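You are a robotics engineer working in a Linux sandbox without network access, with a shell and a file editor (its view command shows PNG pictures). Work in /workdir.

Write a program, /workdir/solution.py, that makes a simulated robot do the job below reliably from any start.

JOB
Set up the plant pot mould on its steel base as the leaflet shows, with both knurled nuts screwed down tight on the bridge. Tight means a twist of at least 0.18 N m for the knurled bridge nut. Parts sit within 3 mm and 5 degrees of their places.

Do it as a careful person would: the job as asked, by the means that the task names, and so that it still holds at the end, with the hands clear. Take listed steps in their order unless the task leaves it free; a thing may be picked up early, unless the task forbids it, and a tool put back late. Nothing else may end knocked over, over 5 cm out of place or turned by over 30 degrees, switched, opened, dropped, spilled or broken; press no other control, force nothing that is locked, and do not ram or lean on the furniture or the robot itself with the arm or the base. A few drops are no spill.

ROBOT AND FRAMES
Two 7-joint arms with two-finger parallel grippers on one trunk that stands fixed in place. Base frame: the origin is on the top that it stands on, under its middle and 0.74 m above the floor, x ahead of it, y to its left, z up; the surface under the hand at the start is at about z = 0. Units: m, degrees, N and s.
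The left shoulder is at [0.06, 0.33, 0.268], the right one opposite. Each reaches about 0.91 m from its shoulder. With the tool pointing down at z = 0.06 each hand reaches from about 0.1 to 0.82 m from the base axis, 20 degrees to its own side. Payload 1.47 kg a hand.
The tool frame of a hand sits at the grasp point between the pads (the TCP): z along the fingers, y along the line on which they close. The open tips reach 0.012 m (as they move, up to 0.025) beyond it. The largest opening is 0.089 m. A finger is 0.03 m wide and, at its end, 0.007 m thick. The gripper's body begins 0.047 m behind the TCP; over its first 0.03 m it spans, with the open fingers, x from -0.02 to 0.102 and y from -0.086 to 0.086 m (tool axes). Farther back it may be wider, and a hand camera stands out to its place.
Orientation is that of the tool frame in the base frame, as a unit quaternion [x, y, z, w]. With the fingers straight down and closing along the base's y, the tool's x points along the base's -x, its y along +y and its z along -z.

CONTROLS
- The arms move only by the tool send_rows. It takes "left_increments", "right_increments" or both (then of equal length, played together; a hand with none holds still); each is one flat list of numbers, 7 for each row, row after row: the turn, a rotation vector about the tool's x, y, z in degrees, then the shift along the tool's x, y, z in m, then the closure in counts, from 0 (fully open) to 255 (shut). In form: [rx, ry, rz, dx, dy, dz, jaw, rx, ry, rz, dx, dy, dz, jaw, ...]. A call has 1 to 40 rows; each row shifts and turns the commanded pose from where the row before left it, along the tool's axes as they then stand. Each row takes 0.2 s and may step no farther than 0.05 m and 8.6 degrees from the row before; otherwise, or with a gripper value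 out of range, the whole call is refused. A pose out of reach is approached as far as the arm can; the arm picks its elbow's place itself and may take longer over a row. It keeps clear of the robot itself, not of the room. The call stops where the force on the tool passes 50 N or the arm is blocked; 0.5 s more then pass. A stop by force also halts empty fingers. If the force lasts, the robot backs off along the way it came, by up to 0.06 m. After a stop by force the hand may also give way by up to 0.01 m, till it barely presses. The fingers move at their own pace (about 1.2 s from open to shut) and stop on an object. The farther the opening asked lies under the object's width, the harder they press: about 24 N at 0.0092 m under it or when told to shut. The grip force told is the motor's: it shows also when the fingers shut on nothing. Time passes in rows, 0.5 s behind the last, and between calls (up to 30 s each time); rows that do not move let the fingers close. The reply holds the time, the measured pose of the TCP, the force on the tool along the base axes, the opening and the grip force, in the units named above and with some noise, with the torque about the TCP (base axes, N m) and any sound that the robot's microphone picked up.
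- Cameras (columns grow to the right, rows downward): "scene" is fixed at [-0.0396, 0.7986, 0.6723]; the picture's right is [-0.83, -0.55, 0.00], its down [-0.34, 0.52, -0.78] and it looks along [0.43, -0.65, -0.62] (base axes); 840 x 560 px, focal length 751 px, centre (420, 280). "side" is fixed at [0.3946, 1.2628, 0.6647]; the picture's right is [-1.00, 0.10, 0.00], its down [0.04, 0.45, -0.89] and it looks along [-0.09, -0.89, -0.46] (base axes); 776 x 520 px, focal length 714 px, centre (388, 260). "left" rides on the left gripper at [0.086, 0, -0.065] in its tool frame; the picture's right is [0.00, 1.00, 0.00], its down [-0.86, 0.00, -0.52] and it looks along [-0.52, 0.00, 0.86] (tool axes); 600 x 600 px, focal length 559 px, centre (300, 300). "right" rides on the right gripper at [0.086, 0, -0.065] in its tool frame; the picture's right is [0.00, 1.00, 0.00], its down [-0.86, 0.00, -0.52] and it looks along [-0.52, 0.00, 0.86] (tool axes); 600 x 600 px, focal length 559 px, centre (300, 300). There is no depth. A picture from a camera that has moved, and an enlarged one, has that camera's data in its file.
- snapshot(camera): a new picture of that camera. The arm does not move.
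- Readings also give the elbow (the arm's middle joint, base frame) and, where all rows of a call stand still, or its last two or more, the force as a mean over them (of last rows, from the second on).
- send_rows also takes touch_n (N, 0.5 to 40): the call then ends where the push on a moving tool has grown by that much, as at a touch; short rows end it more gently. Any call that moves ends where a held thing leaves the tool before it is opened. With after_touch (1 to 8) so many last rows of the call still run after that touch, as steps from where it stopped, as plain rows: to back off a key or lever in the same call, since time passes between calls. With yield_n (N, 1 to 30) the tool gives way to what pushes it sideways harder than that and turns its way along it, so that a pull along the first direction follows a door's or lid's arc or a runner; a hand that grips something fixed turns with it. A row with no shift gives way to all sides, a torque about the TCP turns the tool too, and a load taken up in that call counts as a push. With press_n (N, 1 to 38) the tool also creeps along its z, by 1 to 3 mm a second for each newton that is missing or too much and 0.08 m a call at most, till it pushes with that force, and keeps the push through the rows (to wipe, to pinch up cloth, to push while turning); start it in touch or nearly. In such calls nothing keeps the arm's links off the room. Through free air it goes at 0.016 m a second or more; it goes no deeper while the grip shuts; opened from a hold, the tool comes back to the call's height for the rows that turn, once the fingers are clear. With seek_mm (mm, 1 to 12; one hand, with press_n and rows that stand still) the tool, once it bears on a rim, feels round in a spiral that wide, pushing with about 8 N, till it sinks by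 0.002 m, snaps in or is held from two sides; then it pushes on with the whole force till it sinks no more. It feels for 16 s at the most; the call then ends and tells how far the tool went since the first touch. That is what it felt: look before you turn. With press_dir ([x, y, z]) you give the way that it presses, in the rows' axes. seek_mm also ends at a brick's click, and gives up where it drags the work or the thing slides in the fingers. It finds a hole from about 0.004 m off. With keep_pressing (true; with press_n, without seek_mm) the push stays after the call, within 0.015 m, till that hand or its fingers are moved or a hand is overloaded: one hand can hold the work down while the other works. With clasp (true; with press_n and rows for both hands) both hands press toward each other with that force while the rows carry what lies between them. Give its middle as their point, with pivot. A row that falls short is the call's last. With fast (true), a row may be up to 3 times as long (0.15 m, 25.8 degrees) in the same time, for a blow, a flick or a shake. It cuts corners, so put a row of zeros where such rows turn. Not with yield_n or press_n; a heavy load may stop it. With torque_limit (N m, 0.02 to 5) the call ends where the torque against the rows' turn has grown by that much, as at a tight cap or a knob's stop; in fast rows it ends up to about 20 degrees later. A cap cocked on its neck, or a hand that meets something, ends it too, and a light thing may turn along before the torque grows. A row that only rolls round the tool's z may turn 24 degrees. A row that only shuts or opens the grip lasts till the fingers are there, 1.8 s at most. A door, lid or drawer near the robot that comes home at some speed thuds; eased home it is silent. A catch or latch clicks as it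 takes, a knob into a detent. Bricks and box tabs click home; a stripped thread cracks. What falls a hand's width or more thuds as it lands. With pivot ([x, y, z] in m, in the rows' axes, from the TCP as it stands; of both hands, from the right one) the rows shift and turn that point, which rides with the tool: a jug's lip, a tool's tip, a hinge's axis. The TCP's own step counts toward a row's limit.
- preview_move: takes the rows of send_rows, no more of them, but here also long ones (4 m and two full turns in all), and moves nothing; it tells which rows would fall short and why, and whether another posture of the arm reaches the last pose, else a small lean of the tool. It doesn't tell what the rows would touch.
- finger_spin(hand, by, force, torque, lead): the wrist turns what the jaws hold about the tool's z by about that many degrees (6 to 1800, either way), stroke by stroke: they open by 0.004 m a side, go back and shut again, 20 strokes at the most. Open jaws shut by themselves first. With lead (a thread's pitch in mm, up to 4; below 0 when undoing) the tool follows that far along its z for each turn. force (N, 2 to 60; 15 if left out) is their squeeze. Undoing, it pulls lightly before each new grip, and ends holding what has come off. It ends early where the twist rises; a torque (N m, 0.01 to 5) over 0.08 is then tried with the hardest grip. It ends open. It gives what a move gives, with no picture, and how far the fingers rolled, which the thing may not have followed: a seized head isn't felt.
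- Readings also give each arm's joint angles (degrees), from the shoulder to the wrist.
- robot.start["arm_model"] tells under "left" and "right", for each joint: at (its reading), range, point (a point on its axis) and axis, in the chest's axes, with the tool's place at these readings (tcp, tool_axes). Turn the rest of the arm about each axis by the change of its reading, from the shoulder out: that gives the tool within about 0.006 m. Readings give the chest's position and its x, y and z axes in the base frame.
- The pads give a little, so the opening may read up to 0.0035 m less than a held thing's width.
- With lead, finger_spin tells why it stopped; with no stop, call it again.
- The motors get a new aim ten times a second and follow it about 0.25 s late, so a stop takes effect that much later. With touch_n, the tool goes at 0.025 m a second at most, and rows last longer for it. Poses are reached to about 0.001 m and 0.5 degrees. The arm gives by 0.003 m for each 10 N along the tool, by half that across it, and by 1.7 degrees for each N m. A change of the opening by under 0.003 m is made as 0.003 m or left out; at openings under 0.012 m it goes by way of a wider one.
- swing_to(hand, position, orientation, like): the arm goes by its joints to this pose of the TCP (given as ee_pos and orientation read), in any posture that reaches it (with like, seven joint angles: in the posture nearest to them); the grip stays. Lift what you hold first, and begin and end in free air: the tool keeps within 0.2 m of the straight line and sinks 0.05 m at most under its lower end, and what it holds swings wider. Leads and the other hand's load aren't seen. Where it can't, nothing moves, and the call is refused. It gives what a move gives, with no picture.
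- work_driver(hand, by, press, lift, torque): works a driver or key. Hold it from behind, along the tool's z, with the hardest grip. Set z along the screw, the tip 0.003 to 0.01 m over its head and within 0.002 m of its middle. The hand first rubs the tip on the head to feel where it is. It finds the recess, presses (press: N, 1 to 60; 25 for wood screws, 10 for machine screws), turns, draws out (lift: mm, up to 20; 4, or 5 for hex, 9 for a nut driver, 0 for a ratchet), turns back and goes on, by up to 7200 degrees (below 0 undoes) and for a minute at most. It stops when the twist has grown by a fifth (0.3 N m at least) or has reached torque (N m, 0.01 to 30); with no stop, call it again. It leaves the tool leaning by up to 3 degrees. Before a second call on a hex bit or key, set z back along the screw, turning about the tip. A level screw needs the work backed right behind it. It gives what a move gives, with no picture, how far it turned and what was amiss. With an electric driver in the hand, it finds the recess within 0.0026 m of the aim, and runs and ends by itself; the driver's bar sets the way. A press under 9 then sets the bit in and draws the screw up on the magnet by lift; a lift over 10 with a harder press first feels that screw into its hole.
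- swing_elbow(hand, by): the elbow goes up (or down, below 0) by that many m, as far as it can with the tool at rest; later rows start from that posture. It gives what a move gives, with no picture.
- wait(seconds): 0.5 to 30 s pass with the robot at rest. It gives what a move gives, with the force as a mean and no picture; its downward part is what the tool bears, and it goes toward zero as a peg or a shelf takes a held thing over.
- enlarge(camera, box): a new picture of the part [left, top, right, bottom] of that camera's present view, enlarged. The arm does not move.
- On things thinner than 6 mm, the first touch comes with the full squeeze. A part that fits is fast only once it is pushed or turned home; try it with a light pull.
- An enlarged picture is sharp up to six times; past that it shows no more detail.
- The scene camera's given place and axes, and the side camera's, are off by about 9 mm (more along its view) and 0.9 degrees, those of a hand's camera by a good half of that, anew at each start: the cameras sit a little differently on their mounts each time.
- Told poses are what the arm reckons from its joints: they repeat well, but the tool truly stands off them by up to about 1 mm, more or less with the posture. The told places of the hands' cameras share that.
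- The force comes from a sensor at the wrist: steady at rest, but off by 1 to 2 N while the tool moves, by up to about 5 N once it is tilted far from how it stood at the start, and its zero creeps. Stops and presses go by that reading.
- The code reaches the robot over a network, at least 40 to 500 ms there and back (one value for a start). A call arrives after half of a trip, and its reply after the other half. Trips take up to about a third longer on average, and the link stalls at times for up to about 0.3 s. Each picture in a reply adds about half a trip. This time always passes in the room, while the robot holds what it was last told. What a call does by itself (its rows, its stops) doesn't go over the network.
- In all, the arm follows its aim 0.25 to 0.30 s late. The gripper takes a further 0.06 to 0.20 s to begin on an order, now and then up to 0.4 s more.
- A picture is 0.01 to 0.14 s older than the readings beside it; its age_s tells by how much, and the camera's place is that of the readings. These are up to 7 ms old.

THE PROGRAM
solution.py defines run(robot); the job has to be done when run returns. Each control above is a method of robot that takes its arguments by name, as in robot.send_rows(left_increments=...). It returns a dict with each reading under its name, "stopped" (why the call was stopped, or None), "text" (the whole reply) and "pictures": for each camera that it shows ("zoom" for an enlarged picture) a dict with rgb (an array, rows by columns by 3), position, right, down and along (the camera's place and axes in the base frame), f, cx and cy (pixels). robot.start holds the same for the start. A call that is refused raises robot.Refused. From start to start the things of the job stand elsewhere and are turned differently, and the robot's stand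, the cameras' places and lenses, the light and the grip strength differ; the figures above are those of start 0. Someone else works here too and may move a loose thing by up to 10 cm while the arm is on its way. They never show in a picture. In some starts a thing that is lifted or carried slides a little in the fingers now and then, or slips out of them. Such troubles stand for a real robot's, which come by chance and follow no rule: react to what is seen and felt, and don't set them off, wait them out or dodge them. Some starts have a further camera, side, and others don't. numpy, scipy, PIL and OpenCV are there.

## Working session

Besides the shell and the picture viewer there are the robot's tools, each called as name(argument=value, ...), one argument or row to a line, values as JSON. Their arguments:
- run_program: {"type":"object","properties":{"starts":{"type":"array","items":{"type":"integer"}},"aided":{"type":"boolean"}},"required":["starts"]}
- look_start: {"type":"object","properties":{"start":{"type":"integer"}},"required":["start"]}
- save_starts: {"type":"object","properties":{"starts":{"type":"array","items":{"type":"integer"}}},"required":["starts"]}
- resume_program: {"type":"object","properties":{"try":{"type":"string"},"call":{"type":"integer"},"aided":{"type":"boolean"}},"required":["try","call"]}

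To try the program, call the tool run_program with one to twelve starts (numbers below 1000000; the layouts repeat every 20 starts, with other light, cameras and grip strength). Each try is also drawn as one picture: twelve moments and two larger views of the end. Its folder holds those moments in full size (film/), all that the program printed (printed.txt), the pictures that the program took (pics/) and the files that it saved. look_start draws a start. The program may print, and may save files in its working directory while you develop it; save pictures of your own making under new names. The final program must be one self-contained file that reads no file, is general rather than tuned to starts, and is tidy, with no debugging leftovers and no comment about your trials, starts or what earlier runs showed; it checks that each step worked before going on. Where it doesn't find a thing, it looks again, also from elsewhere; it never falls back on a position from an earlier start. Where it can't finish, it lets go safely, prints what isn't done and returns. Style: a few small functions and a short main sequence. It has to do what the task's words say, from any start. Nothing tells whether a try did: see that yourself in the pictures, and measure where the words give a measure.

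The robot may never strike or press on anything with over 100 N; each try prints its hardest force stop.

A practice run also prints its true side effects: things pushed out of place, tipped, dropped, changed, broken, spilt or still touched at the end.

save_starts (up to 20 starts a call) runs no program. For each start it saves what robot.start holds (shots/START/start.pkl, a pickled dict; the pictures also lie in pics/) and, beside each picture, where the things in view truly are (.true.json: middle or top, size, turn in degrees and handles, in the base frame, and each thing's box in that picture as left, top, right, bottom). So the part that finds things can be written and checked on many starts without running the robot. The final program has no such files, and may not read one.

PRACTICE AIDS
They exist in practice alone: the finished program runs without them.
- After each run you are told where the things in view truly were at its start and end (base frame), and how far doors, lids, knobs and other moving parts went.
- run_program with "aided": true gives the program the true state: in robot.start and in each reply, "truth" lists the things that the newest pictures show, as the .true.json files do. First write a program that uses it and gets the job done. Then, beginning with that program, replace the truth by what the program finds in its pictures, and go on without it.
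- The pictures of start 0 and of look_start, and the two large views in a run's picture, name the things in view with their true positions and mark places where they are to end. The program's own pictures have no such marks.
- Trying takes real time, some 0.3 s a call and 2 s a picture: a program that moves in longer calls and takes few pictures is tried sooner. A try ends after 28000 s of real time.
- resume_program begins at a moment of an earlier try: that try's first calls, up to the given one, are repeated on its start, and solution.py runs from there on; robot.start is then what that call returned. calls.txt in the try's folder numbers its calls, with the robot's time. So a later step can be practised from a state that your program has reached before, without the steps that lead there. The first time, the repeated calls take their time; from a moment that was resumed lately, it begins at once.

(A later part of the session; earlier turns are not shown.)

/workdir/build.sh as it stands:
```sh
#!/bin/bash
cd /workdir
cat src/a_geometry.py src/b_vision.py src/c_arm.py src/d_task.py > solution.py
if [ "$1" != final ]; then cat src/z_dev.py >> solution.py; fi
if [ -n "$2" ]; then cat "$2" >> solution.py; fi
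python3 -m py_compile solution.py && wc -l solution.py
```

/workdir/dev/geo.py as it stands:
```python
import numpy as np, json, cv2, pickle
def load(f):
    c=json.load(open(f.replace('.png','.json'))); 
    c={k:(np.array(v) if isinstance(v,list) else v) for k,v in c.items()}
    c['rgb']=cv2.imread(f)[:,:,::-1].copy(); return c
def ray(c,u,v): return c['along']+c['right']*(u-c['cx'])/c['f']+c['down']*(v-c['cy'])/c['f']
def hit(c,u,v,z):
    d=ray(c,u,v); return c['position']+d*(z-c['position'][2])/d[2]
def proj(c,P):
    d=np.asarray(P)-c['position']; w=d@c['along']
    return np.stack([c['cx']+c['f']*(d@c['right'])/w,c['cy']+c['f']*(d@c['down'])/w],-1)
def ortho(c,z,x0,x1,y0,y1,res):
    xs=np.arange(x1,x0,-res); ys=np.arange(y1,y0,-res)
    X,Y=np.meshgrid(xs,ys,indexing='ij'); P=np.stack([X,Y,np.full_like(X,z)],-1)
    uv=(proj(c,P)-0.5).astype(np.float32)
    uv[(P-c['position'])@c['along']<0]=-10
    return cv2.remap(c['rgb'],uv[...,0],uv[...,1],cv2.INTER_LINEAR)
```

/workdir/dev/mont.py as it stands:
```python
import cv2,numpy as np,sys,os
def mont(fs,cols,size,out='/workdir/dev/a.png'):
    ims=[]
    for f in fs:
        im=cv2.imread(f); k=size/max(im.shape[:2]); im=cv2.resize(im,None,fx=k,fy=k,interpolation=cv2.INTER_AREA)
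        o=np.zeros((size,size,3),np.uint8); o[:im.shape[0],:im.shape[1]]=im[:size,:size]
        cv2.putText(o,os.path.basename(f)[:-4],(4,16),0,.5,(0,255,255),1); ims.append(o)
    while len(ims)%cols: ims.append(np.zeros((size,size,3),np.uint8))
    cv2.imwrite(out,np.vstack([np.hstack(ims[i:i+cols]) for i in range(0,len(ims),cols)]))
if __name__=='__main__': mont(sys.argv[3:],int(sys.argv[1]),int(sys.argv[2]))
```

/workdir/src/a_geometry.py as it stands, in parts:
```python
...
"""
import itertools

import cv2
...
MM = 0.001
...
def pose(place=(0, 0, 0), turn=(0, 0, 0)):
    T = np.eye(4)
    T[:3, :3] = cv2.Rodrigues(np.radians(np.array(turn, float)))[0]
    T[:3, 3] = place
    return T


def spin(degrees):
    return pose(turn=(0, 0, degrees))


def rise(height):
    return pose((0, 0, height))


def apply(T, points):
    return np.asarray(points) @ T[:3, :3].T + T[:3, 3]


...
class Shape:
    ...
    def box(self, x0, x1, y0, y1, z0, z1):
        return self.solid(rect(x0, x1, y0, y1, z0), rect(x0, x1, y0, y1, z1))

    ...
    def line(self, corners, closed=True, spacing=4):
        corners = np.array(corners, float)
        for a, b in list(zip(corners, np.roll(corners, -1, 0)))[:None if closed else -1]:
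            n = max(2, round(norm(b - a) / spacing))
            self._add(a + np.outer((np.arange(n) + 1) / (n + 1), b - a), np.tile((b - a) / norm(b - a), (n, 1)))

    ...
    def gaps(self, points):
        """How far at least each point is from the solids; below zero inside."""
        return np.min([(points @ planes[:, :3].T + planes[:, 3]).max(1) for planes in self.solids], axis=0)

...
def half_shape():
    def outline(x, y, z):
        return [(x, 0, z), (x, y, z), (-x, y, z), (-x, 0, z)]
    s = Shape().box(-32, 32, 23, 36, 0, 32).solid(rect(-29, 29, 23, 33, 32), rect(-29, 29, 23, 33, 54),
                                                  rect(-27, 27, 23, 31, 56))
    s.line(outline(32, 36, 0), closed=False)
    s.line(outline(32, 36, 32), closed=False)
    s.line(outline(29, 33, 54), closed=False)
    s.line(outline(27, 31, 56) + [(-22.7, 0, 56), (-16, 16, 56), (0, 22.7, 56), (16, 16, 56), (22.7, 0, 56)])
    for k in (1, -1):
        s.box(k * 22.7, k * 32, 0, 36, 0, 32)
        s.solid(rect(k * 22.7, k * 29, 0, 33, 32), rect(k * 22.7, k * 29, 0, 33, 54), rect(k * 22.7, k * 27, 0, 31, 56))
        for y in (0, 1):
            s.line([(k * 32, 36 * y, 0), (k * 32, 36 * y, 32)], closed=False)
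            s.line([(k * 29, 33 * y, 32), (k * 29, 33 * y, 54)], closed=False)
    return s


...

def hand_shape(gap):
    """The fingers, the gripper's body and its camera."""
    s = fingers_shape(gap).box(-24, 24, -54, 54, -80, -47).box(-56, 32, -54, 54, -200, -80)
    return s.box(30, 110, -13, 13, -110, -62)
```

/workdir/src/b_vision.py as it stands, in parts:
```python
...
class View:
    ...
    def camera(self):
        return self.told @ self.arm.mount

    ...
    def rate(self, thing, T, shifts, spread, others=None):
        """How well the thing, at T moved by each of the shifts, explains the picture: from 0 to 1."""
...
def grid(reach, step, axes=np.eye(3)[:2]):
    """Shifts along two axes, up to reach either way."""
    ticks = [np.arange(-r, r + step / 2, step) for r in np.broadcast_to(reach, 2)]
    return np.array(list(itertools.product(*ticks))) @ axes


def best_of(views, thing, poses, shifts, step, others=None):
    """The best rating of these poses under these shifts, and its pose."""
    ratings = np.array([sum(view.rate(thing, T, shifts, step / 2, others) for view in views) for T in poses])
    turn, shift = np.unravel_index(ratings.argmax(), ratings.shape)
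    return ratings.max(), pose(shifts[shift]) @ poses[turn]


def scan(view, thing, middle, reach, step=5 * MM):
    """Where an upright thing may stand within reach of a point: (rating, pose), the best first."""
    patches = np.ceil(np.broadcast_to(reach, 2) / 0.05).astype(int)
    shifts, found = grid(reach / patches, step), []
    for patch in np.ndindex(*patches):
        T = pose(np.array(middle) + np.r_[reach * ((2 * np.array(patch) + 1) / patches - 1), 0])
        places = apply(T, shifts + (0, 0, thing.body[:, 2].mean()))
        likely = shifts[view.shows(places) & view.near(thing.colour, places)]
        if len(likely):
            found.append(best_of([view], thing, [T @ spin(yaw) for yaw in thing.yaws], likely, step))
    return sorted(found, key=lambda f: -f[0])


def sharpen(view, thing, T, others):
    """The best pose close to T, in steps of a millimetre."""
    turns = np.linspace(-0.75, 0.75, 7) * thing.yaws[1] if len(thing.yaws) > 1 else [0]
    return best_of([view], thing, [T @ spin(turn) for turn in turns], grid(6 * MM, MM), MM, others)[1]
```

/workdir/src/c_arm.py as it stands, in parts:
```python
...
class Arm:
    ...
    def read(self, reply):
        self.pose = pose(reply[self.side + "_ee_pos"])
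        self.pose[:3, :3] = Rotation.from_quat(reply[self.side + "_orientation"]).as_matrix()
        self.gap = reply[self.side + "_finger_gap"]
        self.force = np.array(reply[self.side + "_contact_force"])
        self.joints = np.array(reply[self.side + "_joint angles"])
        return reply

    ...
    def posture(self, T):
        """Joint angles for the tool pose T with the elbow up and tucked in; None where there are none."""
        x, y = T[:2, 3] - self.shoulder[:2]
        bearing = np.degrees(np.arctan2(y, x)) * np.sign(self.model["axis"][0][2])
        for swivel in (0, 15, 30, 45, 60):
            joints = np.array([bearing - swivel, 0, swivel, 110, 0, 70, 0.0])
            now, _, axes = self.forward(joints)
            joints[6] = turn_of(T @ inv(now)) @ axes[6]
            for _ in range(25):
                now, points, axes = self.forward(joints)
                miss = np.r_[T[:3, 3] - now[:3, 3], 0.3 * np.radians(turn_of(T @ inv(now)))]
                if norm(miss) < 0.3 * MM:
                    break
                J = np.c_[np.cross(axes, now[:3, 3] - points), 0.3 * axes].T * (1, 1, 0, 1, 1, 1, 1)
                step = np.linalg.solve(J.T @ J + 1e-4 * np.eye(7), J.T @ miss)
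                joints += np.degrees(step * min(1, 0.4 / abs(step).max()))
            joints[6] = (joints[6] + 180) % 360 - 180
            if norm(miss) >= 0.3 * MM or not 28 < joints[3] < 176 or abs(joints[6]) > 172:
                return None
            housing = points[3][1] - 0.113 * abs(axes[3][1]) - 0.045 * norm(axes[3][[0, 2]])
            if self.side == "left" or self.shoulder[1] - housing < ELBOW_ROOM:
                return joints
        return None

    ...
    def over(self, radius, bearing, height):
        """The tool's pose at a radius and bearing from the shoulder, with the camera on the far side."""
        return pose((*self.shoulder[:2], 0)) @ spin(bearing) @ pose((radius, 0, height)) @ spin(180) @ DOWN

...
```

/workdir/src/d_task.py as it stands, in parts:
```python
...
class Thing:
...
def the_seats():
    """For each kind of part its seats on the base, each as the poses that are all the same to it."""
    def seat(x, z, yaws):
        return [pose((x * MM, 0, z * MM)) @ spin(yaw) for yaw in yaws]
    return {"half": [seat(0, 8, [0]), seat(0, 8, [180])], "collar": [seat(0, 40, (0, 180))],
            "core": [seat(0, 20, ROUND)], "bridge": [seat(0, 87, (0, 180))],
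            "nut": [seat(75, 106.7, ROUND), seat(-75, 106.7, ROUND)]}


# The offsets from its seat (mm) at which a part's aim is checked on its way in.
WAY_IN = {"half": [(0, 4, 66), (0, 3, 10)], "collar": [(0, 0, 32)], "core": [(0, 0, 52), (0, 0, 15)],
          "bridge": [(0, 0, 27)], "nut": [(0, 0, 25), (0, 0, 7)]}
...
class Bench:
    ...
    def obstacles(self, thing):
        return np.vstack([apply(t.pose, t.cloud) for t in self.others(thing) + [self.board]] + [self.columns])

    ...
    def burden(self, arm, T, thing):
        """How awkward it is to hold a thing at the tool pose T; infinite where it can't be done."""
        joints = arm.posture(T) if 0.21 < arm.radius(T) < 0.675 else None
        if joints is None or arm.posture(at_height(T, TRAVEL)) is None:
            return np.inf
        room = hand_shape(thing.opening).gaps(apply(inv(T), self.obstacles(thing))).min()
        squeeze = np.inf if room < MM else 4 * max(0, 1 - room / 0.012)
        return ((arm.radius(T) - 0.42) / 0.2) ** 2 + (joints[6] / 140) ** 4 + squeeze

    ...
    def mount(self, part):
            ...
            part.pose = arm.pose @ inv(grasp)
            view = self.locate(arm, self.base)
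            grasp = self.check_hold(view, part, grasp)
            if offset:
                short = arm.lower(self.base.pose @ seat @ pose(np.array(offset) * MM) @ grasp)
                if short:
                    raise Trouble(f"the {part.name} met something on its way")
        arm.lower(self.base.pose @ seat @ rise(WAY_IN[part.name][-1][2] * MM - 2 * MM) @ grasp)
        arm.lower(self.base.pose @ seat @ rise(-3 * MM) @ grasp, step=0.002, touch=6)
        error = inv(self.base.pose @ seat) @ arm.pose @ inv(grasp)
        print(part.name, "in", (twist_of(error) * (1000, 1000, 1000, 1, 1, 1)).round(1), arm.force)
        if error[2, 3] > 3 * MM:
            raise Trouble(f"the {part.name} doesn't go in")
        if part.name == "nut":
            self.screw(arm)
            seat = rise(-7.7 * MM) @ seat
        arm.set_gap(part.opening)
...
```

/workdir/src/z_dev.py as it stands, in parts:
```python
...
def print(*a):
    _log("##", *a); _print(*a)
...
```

```bash
cd /workdir; cut -c1-200 runs/009_start0/log.txt | grep -v "  left at\|  right at" | cut -c1-170; tail -32 runs/009_start0/log.txt | grep " at " | cut -c1-250; python3 dev/mont.py 4 480 $(ls runs/009_start0/v*.jpg | tail -8)
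```

```text
[7s 5r] view 1 left tool [469.8 420.3 330.5] yaw 180.0 tilt [-0.23  0.  ] gap 88.8
[7s 6r]    fit v1 n=404 [422.4 455.3   6.4] yaw 119.4 tilt [-0.23 -0.32] share 0.55 of 312 moved [ 0.35  0.54 -2.61 -0.16  0.36 -0.61]
[12s 8r] view 2 left tool [422.4 455.6 299.7] yaw -40.9 tilt [0.15 0.07] gap 88.8
[12s 9r]    fit v2 n=404 [432.  456.6   5.1] yaw 119.1 tilt [ 0.11 -0.05] share 0.65 of 328 moved [-0.95 -0.22 -3.86 -0.1  -0.07  0.62]
[12s 9r]    fit v2 n=404 [432.3 456.4   4. ] yaw 119.1 tilt [-0.02 -0.49] share 0.66 of 328 moved [-0.36 -0.15 -1.12 -0.32  0.32  0.  ]
[12s 9r]    fit v2 n=404 [432.3 456.4   4. ] yaw 119.1 tilt [-0.01 -0.54] share 0.66 of 328 moved [-0.01 -0.01 -0.04 -0.05  0.02  0.  ]
[16s 12r] view 3 left tool [422.3 455.7 300.2] yaw -160.9 tilt [-0.09 -0.13] gap 88.8
[16s 12r]    fit v3 n=404 [424.4 453.4   6.1] yaw 119.3 tilt [-0.12 -0.29] share 0.60 of 311 moved [ 0.06 -0.04 -2.95 -0.19  0.25  0.76]
[16s 12r]    fit v3 n=404 [424.1 453.2   5. ] yaw 119.4 tilt [-0.73 -0.42] share 0.59 of 311 moved [-0.06  0.28 -1.04  0.18  0.59  0.13]
[16s 12r]    fit v3 n=404 [424.1 453.2   5. ] yaw 119.4 tilt [-0.9  -0.47] share 0.59 of 311 moved [-0.01  0.02 -0.05  0.04  0.18  0.03]
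[20s 15r] view 4 left tool [422.2 455.6 299.8] yaw 79.1 tilt [-0.32  0.03] gap 88.8
[20s 15r]    fit v4 n=404 [425.4 461.5   5.8] yaw 119.2 tilt [-0.16  0.09] share 0.63 of 313 moved [ 0.1  -0.14 -3.21  0.16  0.09  0.67]
[20s 15r]    fit v4 n=404 [425.6 462.1   3.8] yaw 119.2 tilt [ 0.35 -0.15] share 0.63 of 313 moved [ 0.44 -0.48 -1.93 -0.45 -0.32  0.01]
[20s 15r]    fit v4 n=404 [425.7 462.2   3.7] yaw 119.2 tilt [ 0.53 -0.31] share 0.61 of 313 moved [ 0.03 -0.07 -0.14 -0.23 -0.09  0.01]
[22s 17r] view 5 left tool [422.6 455.6 149.3] yaw 79.3 tilt [-0.31  0.19] gap 88.8
[22s 18r]    fit v5 n=404 [425.2 460.2   8.9] yaw 119.2 tilt [0.27 0.85] share 0.40 of 311 moved [-0.02  0.23 -0.06  0.61 -0.65  0.68]
[22s 18r]    fit v5 n=404 [425.1 460.2   8.9] yaw 119.2 tilt [0.47 1.17] share 0.41 of 311 moved [ 0.05  0.05  0.01  0.19 -0.33  0.05]
[22s 18r]    fit v5 n=404 [425.1 460.3   8.9] yaw 119.2 tilt [0.63 1.21] share 0.41 of 311 moved [ 0.02 -0.01 -0.03 -0.04 -0.16  0.01]
[26s 20r] view 6 left tool [422.4 455.2 149.8] yaw -160.8 tilt [ 0.02 -0.11] gap 88.8
[26s 21r]    fit v6 n=404 [425.3 453.2   8.7] yaw 119.2 tilt [-0.29  0.71] share 0.46 of 311 moved [-0.13  0.14 -0.26  0.76 -0.08  0.72]
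[26s 21r]    fit v6 n=404 [425.1 453.1   8.4] yaw 119.2 tilt [-0.48  1.15] share 0.46 of 311 moved [ 0.07  0.23 -0.32  0.48 -0.06  0.01]
[26s 21r]    fit v6 n=404 [425.1 453.1   8.4] yaw 119.2 tilt [-0.47  1.17] share 0.46 of 311 moved [ 0.01  0.01 -0.02  0.01 -0.01 -0.01]
[30s 24r] view 7 left tool [422.5 455.2 149.5] yaw -41.1 tilt [0.19 0.17] gap 88.8
[30s 24r]    fit v7 n=404 [431.6 455.7   4. ] yaw 119.2 tilt [ 0.19 -0.2 ] share 0.77 of 309 moved [-1.21 -0.79 -5.   -0.26 -0.06 -0.8 ]
[30s 24r]    fit v7 n=404 [431.8 455.6   3.7] yaw 119.2 tilt [ 0.19 -0.52] share 0.80 of 309 moved [-0.15 -0.08 -0.34 -0.28  0.16  0.01]
[30s 24r]    fit v7 n=404 [431.8 455.6   3.6] yaw 119.2 tilt [ 0.17 -0.53] share 0.80 of 309 moved [-0.01 -0.   -0.03 -0.    0.02 -0.01]
[30s 24r] ## left mount [-2.39 -0.64 -3.33  0.34 -0.04 -0.02] spread [0.58 1.37 5.3 ]
[38s 29r] view 8 right tool [ 469.8 -150.9  330.7] yaw -179.9 tilt [ 0.   -0.11] gap 88.8
[38s 30r]    fit v8 n=204 [296.4 -81.8   8. ] yaw 74.6 tilt [0.05 0.11] share 0.78 of 129 moved [-0.04  0.59 -0.96  0.12 -0.02  2.1 ]
[38s 30r]    fit v8 n=204 [262.8 -72.5   8.2] yaw -105.6 tilt [-0.01  0.23] share 0.39 of 161 moved [-0.1  -1.3  -0.8  -0.22 -0.07 -0.57]
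[43s 33r] view 9 right tool [296.4 -82.1 300.8] yaw -13.7 tilt [0.24 0.09] gap 88.8
[43s 34r]    fit v9 n=204 [296.3 -76.9   6.9] yaw 74.7 tilt [-0.21 -0.42] share 0.73 of 160 moved [ 0.1  -0.92 -2.13 -0.46  0.09 -0.33]
[43s 34r]    fit v9 n=204 [296.5 -76.9   5.9] yaw 74.7 tilt [-0.22 -0.4 ] share 0.76 of 160 moved [ 0.02 -0.13 -0.96  0.02  0.02  0.02]
[43s 34r]    fit v9 n=204 [296.5 -76.9   5.9] yaw 74.7 tilt [-0.24 -0.4 ] share 0.76 of 160 moved [-0.01  0.    0.   -0.    0.02 -0.  ]
[47s 36r] view 10 right tool [296.  -81.3 299.8] yaw -133.6 tilt [-0.11 -0.05] gap 88.8
[47s 37r]    fit v10 n=204 [296.9 -81.7   6.6] yaw 74.7 tilt [-0.28  0.4 ] share 0.73 of 141 moved [-1.05  0.22 -2.35  0.32  0.37 -0.27]
[47s 37r]    fit v10 n=204 [296.6 -81.9   5.6] yaw 74.7 tilt [-0.31  0.5 ] share 0.74 of 141 moved [-0.23  0.27 -1.06  0.08  0.05 -0.02]
[47s 37r]    fit v10 n=204 [296.6 -81.9   5.6] yaw 74.7 tilt [-0.31  0.51] share 0.74 of 141 moved [-0.01  0.01 -0.01  0.01  0.01 -0.  ]
[51s 40r] view 11 right tool [296.4 -81.8 300. ] yaw 106.5 tilt [-0.09  0.07] gap 88.8
[51s 40r]    fit v11 n=204 [292.6 -79.9  10. ] yaw 74.8 tilt [ 0.08 -0.41] share 0.48 of 141 moved [-0.06 -0.21  0.97 -0.38 -0.18 -0.21]
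[51s 40r]    fit v11 n=204 [293.  -79.9  11.1] yaw 75.0 tilt [ 0.48 -0.77] share 0.60 of 141 moved [ 0.03 -0.38  1.17 -0.24 -0.49  0.17]
[51s 40r]    fit v11 n=204 [293.  -80.   11.3] yaw 75.0 tilt [ 0.55 -0.74] share 0.59 of 141 moved [-0.   -0.    0.14  0.04 -0.05  0.01]
[53s 42r] view 12 right tool [296.4 -81.8 150.2] yaw 106.3 tilt [0.05 0.25] gap 88.8
[53s 42r]    fit v12 n=204 [292.3 -80.3   4.8] yaw 74.7 tilt [0.49 0.05] share 0.77 of 141 moved [ 2.05  1.69 -4.18  0.17 -0.46 -0.28]
[53s 42r]    fit v12 n=204 [292.2 -80.2   4.6] yaw 74.7 tilt [0.57 0.11] share 0.77 of 141 moved [ 0.1   0.13 -0.18  0.08 -0.06 -0.02]
[53s 42r]    fit v12 n=204 [292.2 -80.2   4.7] yaw 74.7 tilt [0.58 0.11] share 0.78 of 141 moved [ 0.  0.  0.  0. -0. -0.]
[57s 45r] view 13 right tool [296.1 -81.6 149.9] yaw -133.7 tilt [0.11 0.05] gap 88.8
[57s 45r]    fit v13 n=204 [297.8 -81.4   5.2] yaw 74.6 tilt [-0.26  0.45] share 0.74 of 141 moved [-1.09  1.41 -3.82  0.36  0.37 -0.35]
[57s 45r]    fit v13 n=204 [297.6 -81.5   5. ] yaw 74.7 tilt [-0.31  0.56] share 0.74 of 141 moved [-0.11  0.13 -0.17  0.1   0.07  0.01]
[57s 45r]    fit v13 n=204 [297.6 -81.5   5. ] yaw 74.7 tilt [-0.31  0.57] share 0.74 of 141 moved [-0.01  0.   -0.01  0.    0.01  0.  ]
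[61s 48r] view 14 right tool [296.1 -81.8 149.7] yaw -13.6 tilt [-0.1   0.13] gap 88.8
[61s 48r]    fit v14 n=204 [296.  -76.3   5.4] yaw 74.7 tilt [-0.17 -0.44] share 0.76 of 151 moved [-0.11 -1.64 -3.63 -0.46  0.05 -0.28]
[61s 48r]    fit v14 n=204 [296.  -76.3   5.2] yaw 74.7 tilt [-0.15 -0.44] share 0.76 of 151 moved [ 0.02 -0.04 -0.15  0.   -0.01  0.01]
[61s 48r]    fit v14 n=204 [296.  -76.3   5.2] yaw 74.7 tilt [-0.16 -0.43] share 0.75 of 151 moved [ 0. -0. -0.  0.  0.  0.]
[61s 48r] ## right mount [-4.04  2.89 -3.33  0.21  0.2   0.12] spread [0.49 0.44 6.63]
[68s 52r] view 15 left tool [470.2 419.4 330.1] yaw 179.9 tilt [-0.11  0.  ] gap 88.8
[70s 54r] view 16 left tool [469.9 180.8 329.5] yaw -179.9 tilt [-0.11 -0.11] gap 88.8
[76s 58r] view 17 right tool [ 469.5 -151.4  329.4] yaw -179.9 tilt [0.11 0.  ] gap 88.8
[77s 59r] view 18 right tool [469.8  59.1 329.5] yaw -179.9 tilt [-0.11 -0.  ] gap 88.8
[77s 60r]    fit v18 n=152 [342.7 116.3   8.9] yaw -0.2 tilt [ 0.08 -0.01] share 0.48 of 53 moved [ 0.74  0.33 -0.07  0.08 -0.01 -0.19]
[77s 72r]    fit v18 n=316 [273.1  98.4  10.1] yaw 58.0 tilt [-0.13  0.46] share 0.84 of 399 moved [-0.03 -0.43  1.07  0.32  0.36  0.01]
[77s 72r]    fit v16 n=316 [275.   98.7   7.9] yaw 58.1 tilt [-0.27  0.03] share 0.72 of 401 moved [-1.76  0.91 -1.06 -0.11  0.24  0.13]
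[77s 72r]    fit v18 n=316 [457.5 128.6   9.6] yaw 89.8 tilt [-0.1  0.3] share 0.24 of 393 moved [-0.09  0.23  0.59  0.3   0.1  -0.21]
[77s 72r]    fit v18 n=316 [271.9 202.5   9.1] yaw 139.9 tilt [-0.07  0.07] share 0.16 of 304 moved [-0.41  0.28  0.14  0.09 -0.01 -0.14]
[77s 74r]    fit v17 n=204 [295.6 -78.6   9.8] yaw 74.6 tilt [-0.02  0.16] share 0.75 of 129 moved [-0.33 -0.96  0.77  0.15  0.07 -0.39]
[77s 74r]    fit v15 n=204 [262.6 300.    7.6] yaw -70.6 tilt [-0.28  0.41] share 0.68 of 162 moved [-0.06 -1.24 -1.36 -0.48 -0.12 -0.56]
[77s 74r]    fit v18 n=204 [294.3 -78.8   9.4] yaw 74.8 tilt [-0.19  0.23] share 0.80 of 141 moved [ 0.38 -0.48  0.35  0.17  0.25 -0.22]
[77s 74r]    fit v16 n=204 [261.9 299.8   6.9] yaw -69.9 tilt [0.01 0.62] share 0.79 of 173 moved [-1.02 -1.56 -2.07 -0.58  0.22  0.05]
[77s 75r]    fit v15 n=204 [262.6 300.    7.6] yaw -70.6 tilt [-0.28  0.41] share 0.68 of 162 moved [-0.06 -1.24 -1.36 -0.48 -0.12 -0.56]
[77s 75r]    fit v16 n=204 [261.9 299.8   6.9] yaw -69.9 tilt [0.01 0.62] share 0.79 of 173 moved [-1.02 -1.56 -2.07 -0.58  0.22  0.05]
[77s 75r]    fit v17 n=204 [245.6 -64.3   8.9] yaw -106.1 tilt [ 0.06 -0.04] share 0.28 of 113 moved [ 0.33 -0.03 -0.12  0.02  0.06 -1.08]
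[77s 75r]    fit v15 n=204 [238.6 292.4   8.9] yaw -71.9 tilt [0.04 0.18] share 0.19 of 168 moved [-0.13 -0.06 -0.07 -0.16  0.09  0.58]
[77s 76r]    fit v15 n=404 [427.7 457.1   6.9] yaw 119.3 tilt [-0.29 -0.32] share 0.52 of 312 moved [ 0.09  0.03 -2.06 -0.13  0.41 -0.71]
[77s 76r]    fit v17 n=100 [ 308.7 -212.1    9.4] yaw 0.0 tilt [-0.19  0.21] share 0.74 of 132 moved [-0.09 -0.41  0.35 -0.19  0.21  0.  ]
[77s 76r]    fit v17 n=100 [ 308.6 -212.1    9.3] yaw 0.0 tilt [-0.19  0.21] share 0.75 of 132 moved [-0.1   0.25  0.34 -0.19  0.21  0.  ]
[77s 76r]    fit v17 n=100 [253.6   7.8   8.9] yaw 0.0 tilt [0.05 0.02] share 0.27 of 83 moved [-0.11 -0.57 -0.07  0.05  0.02  0.  ]
[77s 76r]    fit v17 n=100 [253.6   7.8   8.9] yaw 0.0 tilt [0.05 0.02] share 0.27 of 83 moved [-0.11 -0.57 -0.07  0.05  0.02  0.  ]
[77s 80r]    fit v18 n=204 [428.3 115.6  19.1] yaw 89.7 tilt [ 0.04 -0.18] share 0.73 of 157 moved [-0.08 -0.56  0.08 -0.18 -0.04 -0.28]
[77s 80r]    fit v16 n=204 [428.8 116.9  17.1] yaw 90.1 tilt [ 0.16 -0.26] share 0.75 of 157 moved [-0.78  0.96 -1.85 -0.26 -0.15  0.1 ]
[77s 80r]    fit v18 n=204 [437.1 116.3  18.7] yaw 96.7 tilt [-0.04  0.03] share 0.19 of 157 moved [ 0.54 -0.43 -0.34  0.03  0.04 -0.29]
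[77s 80r]    fit v16 n=204 [431.7 116.8  18.6] yaw 92.3 tilt [ 0.01 -0.04] share 0.23 of 157 moved [ 0.11  0.01 -0.39 -0.04 -0.01 -0.65]
[77s 81r]    fit v17 n=80 [434.1 -72.6   8.3] yaw 0.0 tilt [ 0.03 -0.03] share 0.65 of 74 moved [ 0.35 -0.64 -0.65  0.03 -0.03  0.  ]
[77s 81r]    fit v18 n=80 [434.1 -72.    9.4] yaw -0.0 tilt [-0.07  0.09] share 0.55 of 73 moved [ 0.32 -0.03  0.44 -0.07  0.09 -0.  ]
[77s 81r]    fit v17 n=80 [ 404.7 -202.4    9.4] yaw 0.0 tilt [0.05 0.09] share 0.50 of 73 moved [-0.02 -0.07  0.37  0.05  0.09  0.  ]
[77s 81r]    fit v17 n=80 [434.1 -72.6   8.3] yaw 0.0 tilt [ 0.03 -0.03] share 0.65 of 74 moved [ 0.35 -0.64 -0.65  0.03 -0.03  0.  ]
[77s 81r]    fit v17 n=80 [ 404.7 -202.4    9.4] yaw 0.0 tilt [0.05 0.09] share 0.50 of 73 moved [-0.02 -0.07  0.37  0.05  0.09  0.  ]
[107s 95r] view 19 left tool [276.9 -73.1 269.8] yaw 164.4 tilt [ 0.11 -0.02] gap 72.0
[107s 95r]    fit v19 n=204 [296.3 -77.5   7.9] yaw 75.1 tilt [-0.12  0.45] share 0.60 of 126 moved [-0.02  0.29 -1.85  0.26  0.16  0.48]
[115s 101r] view 20 left tool [277.7 -72.  100.7] yaw 164.8 tilt [0.13 0.1 ] gap 72.0
[115s 101r]    fit v20 n=204 [295.8 -77.    6. ] yaw 75.1 tilt [-0.23  0.03] share 0.85 of 112 moved [ 0.15  1.6  -1.91 -0.44  0.01  0.04]
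[126s 112r] view 21 left tool [257.6 108.6 270.1] yaw 147.7 tilt [-0.12  0.39] gap 58.0
[126s 112r]    fit v21 n=316 [274.5  99.    7.3] yaw 58.2 tilt [-0.37  0.12] share 0.73 of 338 moved [ 0.71 -0.05 -2.8  -0.41  0.02  0.21]
[126s 112r]    fit v21 n=204 [273.9  99.5 212.4] yaw 57.7 tilt [-0.25  0.33] share 0.78 of 80 moved [ 1.47  0.63  0.07 -0.1  -0.16 -0.3 ]
[132s 119r] view 22 left tool [255.2 109.8 139.3] yaw 148.2 tilt [-0.3  0.2] gap 58.0
[132s 120r]    fit v22 n=316 [274.4 100.    7.7] yaw 58.2 tilt [-0.39  0.14] share 0.67 of 281 moved [-0.03  0.05  0.43  0.    0.03  0.01]
[132s 120r]    fit v22 n=204 [272.  100.7  81.4] yaw 58.3 tilt [-0.59  0.14] share 0.79 of 80 moved [ 0.12 -0.15 -0.25 -0.08  0.15  0.11]
[136s 124r] view 23 left tool [255.1 109.9  84.2] yaw 148.2 tilt [-0.3  0.2] gap 58.0
[136s 125r]    fit v23 n=316 [274.2 100.4   8.3] yaw 58.2 tilt [-0.31  0.11] share 0.82 of 123 moved [-0.63 -0.13  0.56  0.02 -0.09 -0.06]
[136s 125r]    fit v23 n=204 [271.7 101.   26.4] yaw 58.1 tilt [-0.55  0.02] share 0.72 of 80 moved [ 0.09  0.34  0.06 -0.08 -0.11 -0.23]
[139s 129r] ## half in [-0.2 -0.4 -0.1  0.1  0.1 -0.1] [-0.4  0.5  0. ]
[143s 133r] view 24 left tool [257.7 109.2 114.3] yaw 148.2 tilt [-0.16  0.28] gap 72.4
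[143s 133r]    fit v24 n=204 [274.6 100.   16. ] yaw 58.5 tilt [-0.12 -0.01] share 0.74 of 112 moved [ 0.71 -0.01 -0.27 -0.   -0.23  0.38]
[143s 133r] ## half sits [-0.1 -0.5 -0.3 -0.  -0.2  0.4]
[146s 135r] ## Not done: no hand can get at the half
[106s 93r]   left at [276.9 -73.1 269.9] yaw 164.4 tilt [ 0.11 -0.02] F [-0.1  0.1 -0.1] gap 88.8 J7 46 
[107s 94r]   left at [276.9 -73.1 269.8] yaw 164.4 tilt [ 0.11 -0.02] F [-0.1  0.  -0.1] gap 72.0 J7 46 
[115s 100r]   left at [277.7 -72.  100.7] yaw 164.8 tilt [0.13 0.1 ] F [-0.1  0.2 -0.1] gap 72.0 J7 48 
[118s 103r]   left at [277.3 -71.7  62.8] yaw 164.8 tilt [0.13 0.1 ] F [-0.4  0.1 -0.2] gap 72.0 J7 47 
[120s 105r]   left at [276.9 -71.7  63.7] yaw 164.8 tilt [0. 0.] F [-0.4  0.7  2.5] gap 58.0 J7 47 
[123s 109r]   left at [276.3 -72.3 269.3] yaw 164.8 tilt [0. 0.] F [ 0.1  0.1 -1.1] gap 58.0 J7 46 
[126s 111r]   left at [257.6 108.6 270.1] yaw 147.7 tilt [-0.12  0.39] F [-0.1  0.3 -1.3] gap 58.0 J7 15 
[132s 119r]   left at [255.2 109.8 139.3] yaw 148.2 tilt [-0.3  0.2] F [ 0.   0.1 -1. ] gap 58.0 J7 15 
[136s 124r]   left at [255.1 109.9  84.2] yaw 148.2 tilt [-0.3  0.2] F [-0.2  0.1 -1.4] gap 58.0 J7 15 
[137s 126r]   left at [258.1 109.   82.1] yaw 148.2 tilt [-0.27  0.31] F [-0.6  0.3 -0.9] gap 58.0 J7 14 
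[139s 129r]   left at [258.1 108.8  74.1] yaw 148.2 tilt [-0.13  0.39] F [-0.4  0.5  0. ] gap 58.0 J7 14 ["stopped in row 6 (left hand): the force on the tool changed by as much as was asked; the commanded pose now lies on the row's line, as far alon
[141s 131r]   left at [258.1 108.8  74. ] yaw 148.2 tilt [-0.13  0.39] F [-0.1 -0.2 -0.2] gap 72.4 J7 15 
[143s 132r]   left at [257.7 109.2 114.3] yaw 148.2 tilt [-0.16  0.28] F [-0.2  0.2 -0.2] gap 72.4 J7 14 
[146s 135r]   left at [257.1 109.8 269.8] yaw 148.2 tilt [-0.16  0.28] F [ 0.2  0.  -0.1] gap 72.4 J7 14 
[146s 135r] ## Not done: no hand can get at the half
```

View /workdir/dev/a.png

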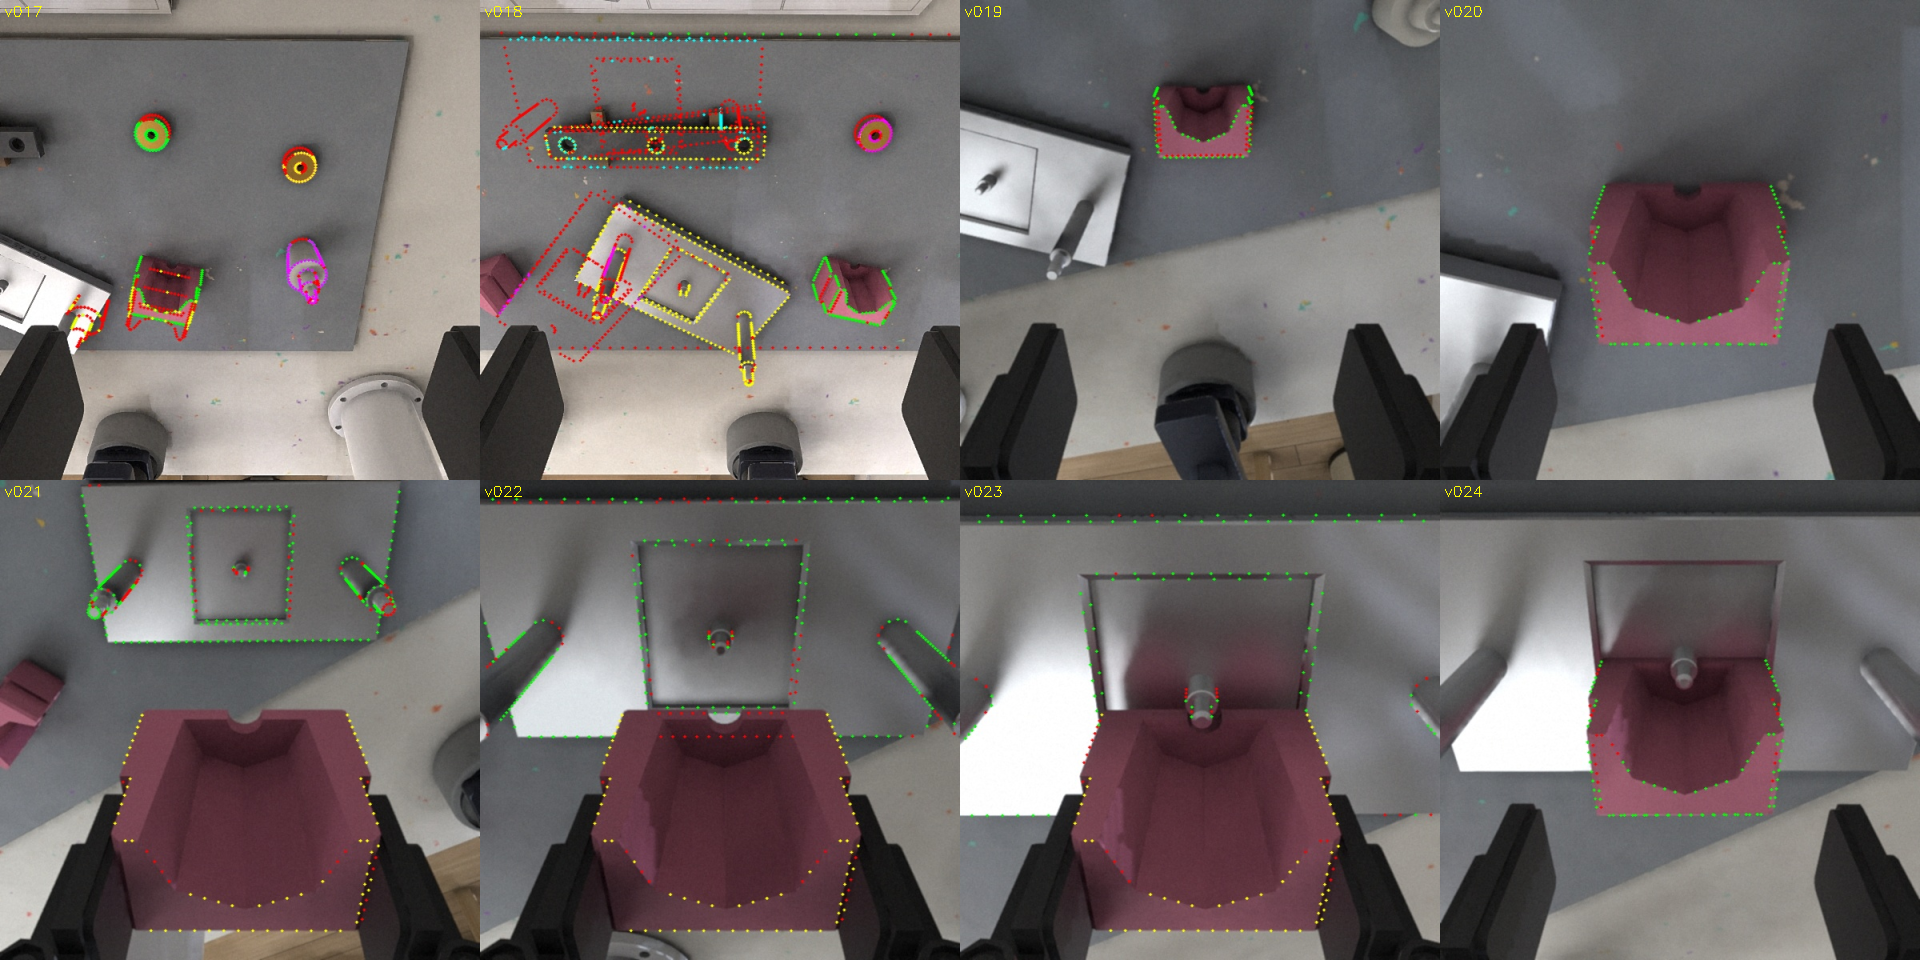

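```bash
cd /workdir/dev && cat > t4.py <<'E'
from off import *
class R: start=pickle.load(open('/workdir/shots/0/start.pkl','rb'))
src=open('/workdir/src/c_arm.py').read().replace("not 28 < joints[3] < 176","False")
exec(src)
L,Rr=Arm(R,'left'),Arm(R,'right')
for z in (0.03,0.065,0.14,0.22,0.27,0.33):
    print(z,[(r,None if (j:=L.posture(L.over(r,0,z))) is None else (int(j[1]),int(j[3]),int(j[5]))) for r in (0.18,0.2,0.22,0.25,0.62,0.65,0.68,0.7)])
t0=time.time()
for b in (0,20,40,60,70): print(b,[(r,None if (j:=Rr.posture(Rr.over(r,b,0.27))) is None else (int(j[2]),int(j[3]),int(j[6]))) for r in (0.22,0.25,0.3,0.35,0.45,0.62,0.65,0.68)])
print(time.time()-t0)
E
python3 t4.py; grep -rn "preview\|fall short\|short" /workdir/runs/00[2-6]*/printed.txt | cut -c1-330 | head -40
```

```text
0.03 [(0.18, (-37, 187, 30)), (0.2, (-29, 182, 26)), (0.22, (-22, 179, 23)), (0.25, (-15, 173, 22)), (0.62, (42, 89, 48)), (0.65, (48, 78, 52)), (0.68, (55, 66, 58)), (0.7, (61, 54, 63))]
0.065 [(0.18, (-52, 185, 46)), (0.2, (-42, 181, 40)), (0.22, (-34, 177, 37)), (0.25, (-25, 172, 33)), (0.62, (39, 88, 51)), (0.65, (45, 78, 56)), (0.68, (52, 65, 62)), (0.7, (59, 53, 67))]
0.14 [(0.18, (-64, 176, 68)), (0.2, (-56, 173, 63)), (0.22, (-49, 170, 58)), (0.25, (-40, 166, 53)), (0.62, (33, 84, 61)), (0.65, (40, 73, 65)), (0.68, (48, 60, 71)), (0.7, (56, 46, 77))]
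0.22 [(0.18, (-65, 163, 82)), (0.2, (-59, 161, 78)), (0.22, (-54, 159, 74)), (0.25, (-46, 155, 70)), (0.62, (30, 76, 72)), (0.65, (38, 64, 77)), (0.68, (49, 46, 84)), (0.7, None)]
0.27 [(0.18, (-63, 154, 89)), (0.2, (-58, 153, 85)), (0.22, (-53, 151, 82)), (0.25, (-46, 147, 78)), (0.62, (30, 68, 80)), (0.65, (39, 53, 86)), (0.68, None), (0.7, None)]
0.33 [(0.18, (-59, 143, 96)), (0.2, (-55, 141, 93)), (0.22, (-51, 140, 91)), (0.25, (-45, 137, 87)), (0.62, (33, 53, 92)), (0.65, None), (0.68, None), (0.7, None)]
0 [(0.22, (0, 151, 0)), (0.25, (0, 147, 0)), (0.3, (0, 141, 0)), (0.35, (0, 133, 0)), (0.45, (0, 115, 0)), (0.62, (0, 68, 0)), (0.65, (0, 53, 0)), (0.68, None)]
20 [(0.22, (15, 150, -15)), (0.25, (15, 147, -12)), (0.3, (15, 141, -9)), (0.35, (15, 133, -6)), (0.45, (0, 115, 0)), (0.62, (0, 68, 0)), (0.65, (0, 53, 0)), (0.68, None)]
40 [(0.22, (30, 149, -34)), (0.25, (30, 146, -28)), (0.3, (30, 140, -20)), (0.35, (30, 133, -13)), (0.45, (0, 115, 0)), (0.62, (0, 68, 0)), (0.65, (0, 53, 0)), (0.68, None)]
60 [(0.22, None), (0.25, None), (0.3, (45, 138, -38)), (0.35, (30, 133, -13)), (0.45, (0, 115, 0)), (0.62, (0, 68, 0)), (0.65, (0, 53, 0)), (0.68, None)]
70 [(0.22, None), (0.25, None), (0.3, (45, 138, -38)), (0.35, (30, 133, -13)), (0.45, (0, 115, 0)), (0.62, (0, 68, 0)), (0.65, (0, 53, 0)), (0.68, None)]
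0.15427541732788086
/workdir/runs/006_start18/printed.txt:4:[0.179, 0.242, 0.06] 180 right hand would fall short: row 2 (row 2: the arm would meet the other arm; short by 0.036 m and 0.0 degrees; no clear posture reaches the last pose from here; it does with the tool turned by [15.0, 0.0, 0.0] degrees about the base axes)
/workdir/runs/006_start18/printed.txt:5:[0.179, 0.242, 0.06] 140 right hand would fall short: row 2 (row 2: the arm would meet the other arm; short by 0.036 m and 0.0 degrees; no clear posture reaches the last pose from here; it does with the tool turned by [-1.0, 15.0, 0.0] degrees about the base axes)
/workdir/runs/006_start18/printed.txt:6:[0.179, 0.317, 0.14] 180 right hand would fall short: row 2 (row 2: the arm would meet the other arm; short by 0.1 m and 0.0 degrees; no clear posture reaches the last pose from here)
/workdir/runs/006_start18/printed.txt:7:[0.179, 0.317, 0.14] 140 right hand would fall short: row 2 (row 2: the arm would meet the other arm; short by 0.1 m and 0.0 degrees; no clear posture reaches the last pose from here; it does with the tool turned by [19.0, 23.0, 0.0] degrees about the base axes)
/workdir/runs/006_start18/printed.txt:8:[0.19, 0.275, 0.14] 180 right hand would fall short: row 2 (row 2: the arm would meet the other arm; short by 0.063 m and 0.0 degrees; no clear posture reaches the last pose from here; it does with the tool turned by [0.0, 30.0, 0.0] degrees about the base axes)
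/workdir/runs/006_start18/printed.txt:9:[0.19, 0.275, 0.14] 140 right hand would fall short: row 2 (row 2: the arm would meet the other arm; short by 0.065 m and 0.0 degrees; no clear posture reaches the last pose from here; it does with the tool turned by [-3.0, 30.0, 0.0] degrees about the base axes)
/workdir/runs/006_start18/printed.txt:13:[0.179, 0.317, 0.14] 180 right hand would fall short: row 2 (row 2: the arm would meet the other arm; short by 0.007 m and 0.0 degrees; no clear posture reaches the last pose from here; it does with the tool turned by [15.0, 0.0, 0.0] degrees about the base axes)
/workdir/runs/006_start18/printed.txt:14:[0.179, 0.317, 0.14] 140 right hand would fall short: row 2 (row 2: the arm would meet the other arm; short by 0.007 m and 0.0 degrees; no clear posture reaches the last pose from here; it does with the tool turned by [10.0, 11.0, 0.0] degrees about the base axes)
/workdir/runs/006_start18/printed.txt:18:[0.179, 0.242, 0.06] 180 right hand would fall short: row 2 (row 2: the arm would meet the other arm; short by 0.02 m and 0.0 degrees; no clear posture reaches the last pose from here; it does with the tool turned by [15.0, 0.0, 0.0] degrees about the base axes)
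/workdir/runs/006_start18/printed.txt:19:[0.179, 0.242, 0.06] 140 right hand would fall short: row 2 (row 2: the arm would meet the other arm; short by 0.02 m and 0.0 degrees; no clear posture reaches the last pose from here; it does with the tool turned by [11.0, -10.0, 0.0] degrees about the base axes)
/workdir/runs/006_start18/printed.txt:20:[0.179, 0.317, 0.14] 180 right hand would fall short: row 2 (row 2: the arm would meet the other arm; short by 0.079 m and 0.0 degrees; no clear posture reaches the last pose from here; it does with the tool turned by [30.0, 0.0, 0.0] degrees about the base axes)
/workdir/runs/006_start18/printed.txt:21:[0.179, 0.317, 0.14] 140 right hand would fall short: row 2 (row 2: the arm would meet the other arm; short by 0.079 m and 0.0 degrees; no clear posture reaches the last pose from here; it does with the tool turned by [19.0, 23.0, 0.0] degrees about the base axes)
/workdir/runs/006_start18/printed.txt:22:[0.19, 0.275, 0.14] 180 right hand would fall short: row 2 (row 2: the arm would meet the other arm; short by 0.04 m and 0.0 degrees; no clear posture reaches the last pose from here; it does with the tool turned by [15.0, 0.0, 0.0] degrees about the base axes)
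/workdir/runs/006_start18/printed.txt:23:[0.19, 0.275, 0.14] 140 right hand would fall short: row 2 (row 2: the arm would meet the other arm; short by 0.04 m and 0.0 degrees; no clear posture reaches the last pose from here; it does with the tool turned by [-1.0, 15.0, 0.0] degrees about the base axes)
```

```bash
cd /workdir && python3 - <<'E'
s=open('src/a_geometry.py').read()
s=s.replace("import itertools\n","import functools\nimport itertools\n")
s=s.replace("def hand_shape(gap):","@functools.cache\ndef hand_shape(gap):")
s=s.replace('''    s.line(outline(32, 36, 0), closed=False)
''','''    s.box(-32, 32, 0, 36, 0, 11)
    s.line([(6, 0, 0)] + outline(32, 36, 0) + [(-6, 0, 0)], closed=False)
''')
open('src/a_geometry.py','w').write(s)
s=open('src/b_vision.py').read()
a=s.index('def best_of'); b=s.index('def scan')
s=s[:a]+'''def best_of(views, thing, poses, shifts, step, others=None, favour=1):
    """The best rating of these poses under these shifts, and its pose."""
    ratings = np.array([sum(view.rate(thing, T, shifts, step / 2, others) for view in views) for T in poses]) * favour
    turn, shift = np.unravel_index(ratings.argmax(), ratings.shape)
    return ratings.max(), pose(shifts[shift]) @ poses[turn]


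'''+s[b:]
a=s.index('def sharpen')
s=s[:a]+'''def sharpen(view, thing, T, others):
    """The best pose close to T, in steps of a millimetre; its height is changed only for good reason."""
    turns = np.linspace(-0.75, 0.75, 7) * thing.yaws[1] if len(thing.yaws) > 1 else [0]
    ray = apply(T, thing.body.mean(0)) - view.camera[:3, 3]
    shifts = np.vstack([grid(6 * MM, MM) + ray / ray[2] * z * MM for z in range(-9, 10, 3)])
    return best_of([view], thing, [T @ spin(a) for a in turns], shifts, MM, others, 1 - 7 * abs(shifts[:, 2]))[1]
'''
open('src/b_vision.py','w').write(s)
s=open('src/c_arm.py').read()
s=s.replace("28 < joints[3] < 176","28 < joints[3] < 179.5")
open('src/c_arm.py','w').write(s)
s=open('src/d_task.py').read()
s=s.replace('''        room = hand_shape(thing.opening).gaps(apply(inv(T), self.obstacles(thing))).min()
''','''        around = apply(inv(T), self.obstacles(thing))
        room = hand_shape(thing.opening).gaps(around[norm(around[:, :2], axis=1) < 0.13]).min(initial=1)
''')
s=s.replace('"half": [seat(0, 8, [0]), seat(0, 8, [180])], "collar": [seat(0, 40, (0, 180))]','"half": [seat(0, 10, [0]), seat(0, 10, [180])], "collar": [seat(0, 42, (0, 180))]')
s=s.replace("(0, 4, 66), (0, 3, 10)","(0, 4, 64), (0, 3, 8)").replace("seat @ rise(-3 * MM)","seat @ rise(-5 * MM)")
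open('src/d_task.py','w').write(s)
E
sed -i '1,/^import functools/s/^import functools/import functools/' src/a_geometry.py; ./build.sh
```

```text
898 solution.py
```

run_program(
  starts=[0,3],
)

```text
start 0: the program ran to its end; ended at 117 s after 48 calls; force stops 0; side effects: none; picture: runs/010_start0/film.png
truly, at the start (base frame, m): steel mould base middle [0.275, 0.098, 0.063], turned 58.0 degrees; silicone mould half middle [0.279, 0.306, 0.037], turned -70.0 degrees; silicone mould half middle [0.279, -0.074, 0.037], turned 75.0 degrees; clamping collar middle [0.428, 0.457, 0.017], turned -61.0 degrees; pot core middle [0.311, -0.212, 0.05], turned 171.0 degrees; core bridge middle [0.429, 0.116, 0.025], turned -90.0 degrees; knurled bridge nut middle [0.435, -0.072, 0.016], turned -55.0 degrees; knurled bridge nut middle [0.406, -0.202, 0.016], turned -175.0 degrees; pot mould work board middle [0.339, 0.116, 0.01], turned -90.0 degrees; pot mould leaflet middle [0.624, 0.116, 0.133], turned -90.0 degrees
truly, at the end (base frame, m): steel mould base middle [0.275, 0.098, 0.063], turned 58.0 degrees; silicone mould half middle [0.279, 0.306, 0.037], turned -70.0 degrees; silicone mould half middle [0.201, -0.056, 0.037], turned 74.0 degrees; clamping collar middle [0.428, 0.457, 0.017], turned -61.0 degrees; pot core middle [0.311, -0.212, 0.05], turned 171.0 degrees; core bridge middle [0.429, 0.116, 0.025], turned -90.0 degrees; knurled bridge nut middle [0.435, -0.072, 0.016], turned -55.0 degrees; knurled bridge nut middle [0.406, -0.202, 0.016], turned -175.0 degrees; pot mould work board middle [0.339, 0.116, 0.01], turned -90.0 degrees; pot mould leaflet middle [0.624, 0.116, 0.133], turned -90.0 degrees
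left mount [-0.73 -0.69 -6.51  0.08 -0.26 -0.16] spread [0.26 0.45 2.11]
right mount [-3.56  3.19 -3.19  0.28  0.12  0.07] spread [0.66 0.39 0.97]
Not done: the half has been moved

start 3: the program ran to its end; ended at 210 s after 95 calls; force stops 0; side effects: pm collar is still touched; picture: runs/010_start3/film.png
truly, at the start (base frame, m): steel mould base middle [0.255, 0.102, 0.063], turned 25.0 degrees; silicone mould half middle [0.279, 0.306, 0.037], turned -70.0 degrees; silicone mould half middle [0.279, -0.074, 0.037], turned 75.0 degrees; clamping collar middle [0.409, 0.427, 0.017], turned -153.0 degrees; pot core middle [0.39, -0.226, 0.05], turned 16.0 degrees; core bridge middle [0.429, 0.116, 0.025], turned -90.0 degrees; knurled bridge nut middle [0.457, -0.08, 0.016], turned 149.0 degrees; knurled bridge nut middle [0.319, -0.146, 0.016], turned 58.0 degrees; pot mould work board middle [0.339, 0.116, 0.01], turned -90.0 degrees; pot mould leaflet middle [0.624, 0.116, 0.133], turned -90.0 degrees
truly, at the end (base frame, m): steel mould base middle [0.255, 0.102, 0.063], turned 25.0 degrees; silicone mould half middle [0.263, 0.086, 0.047], turned -154.0 degrees; silicone mould half middle [0.247, 0.118, 0.047], turned 25.0 degrees; clamping collar middle [0.254, 0.102, 0.091], turned -155.0 degrees; pot core middle [0.39, -0.226, 0.05], turned 16.0 degrees; core bridge middle [0.429, 0.116, 0.025], turned -90.0 degrees; knurled bridge nut middle [0.457, -0.08, 0.016], turned 149.0 degrees; knurled bridge nut middle [0.319, -0.146, 0.016], turned 58.0 degrees; pot mould work board middle [0.339, 0.116, 0.01], turned -90.0 degrees; pot mould leaflet middle [0.624, 0.116, 0.133], turned -90.0 degrees
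left mount [ 1.01  3.51  4.86 -0.05 -0.53 -0.32] spread [0.94 0.54 1.8 ]
right mount [ 2.09  0.15 -2.49 -0.09 -0.32 -0.2 ] spread [0.47 0.24 1.11]
half in [-0.2 -0.3 -2.   0.  -0.   0.1] [ 0.4 -0.1 -0.2]
half sits [-0.1  0.4 -1.5  0.1  0.1  0.2]
half in [-0.1 -0.2 -2.2  0.3  0.1 -0.2] [0.1 0.2 0.1]
half sits [ 0.3 -2.5  0.2  0.   0.1 -0.2]
Not done: the base can't be seen
```

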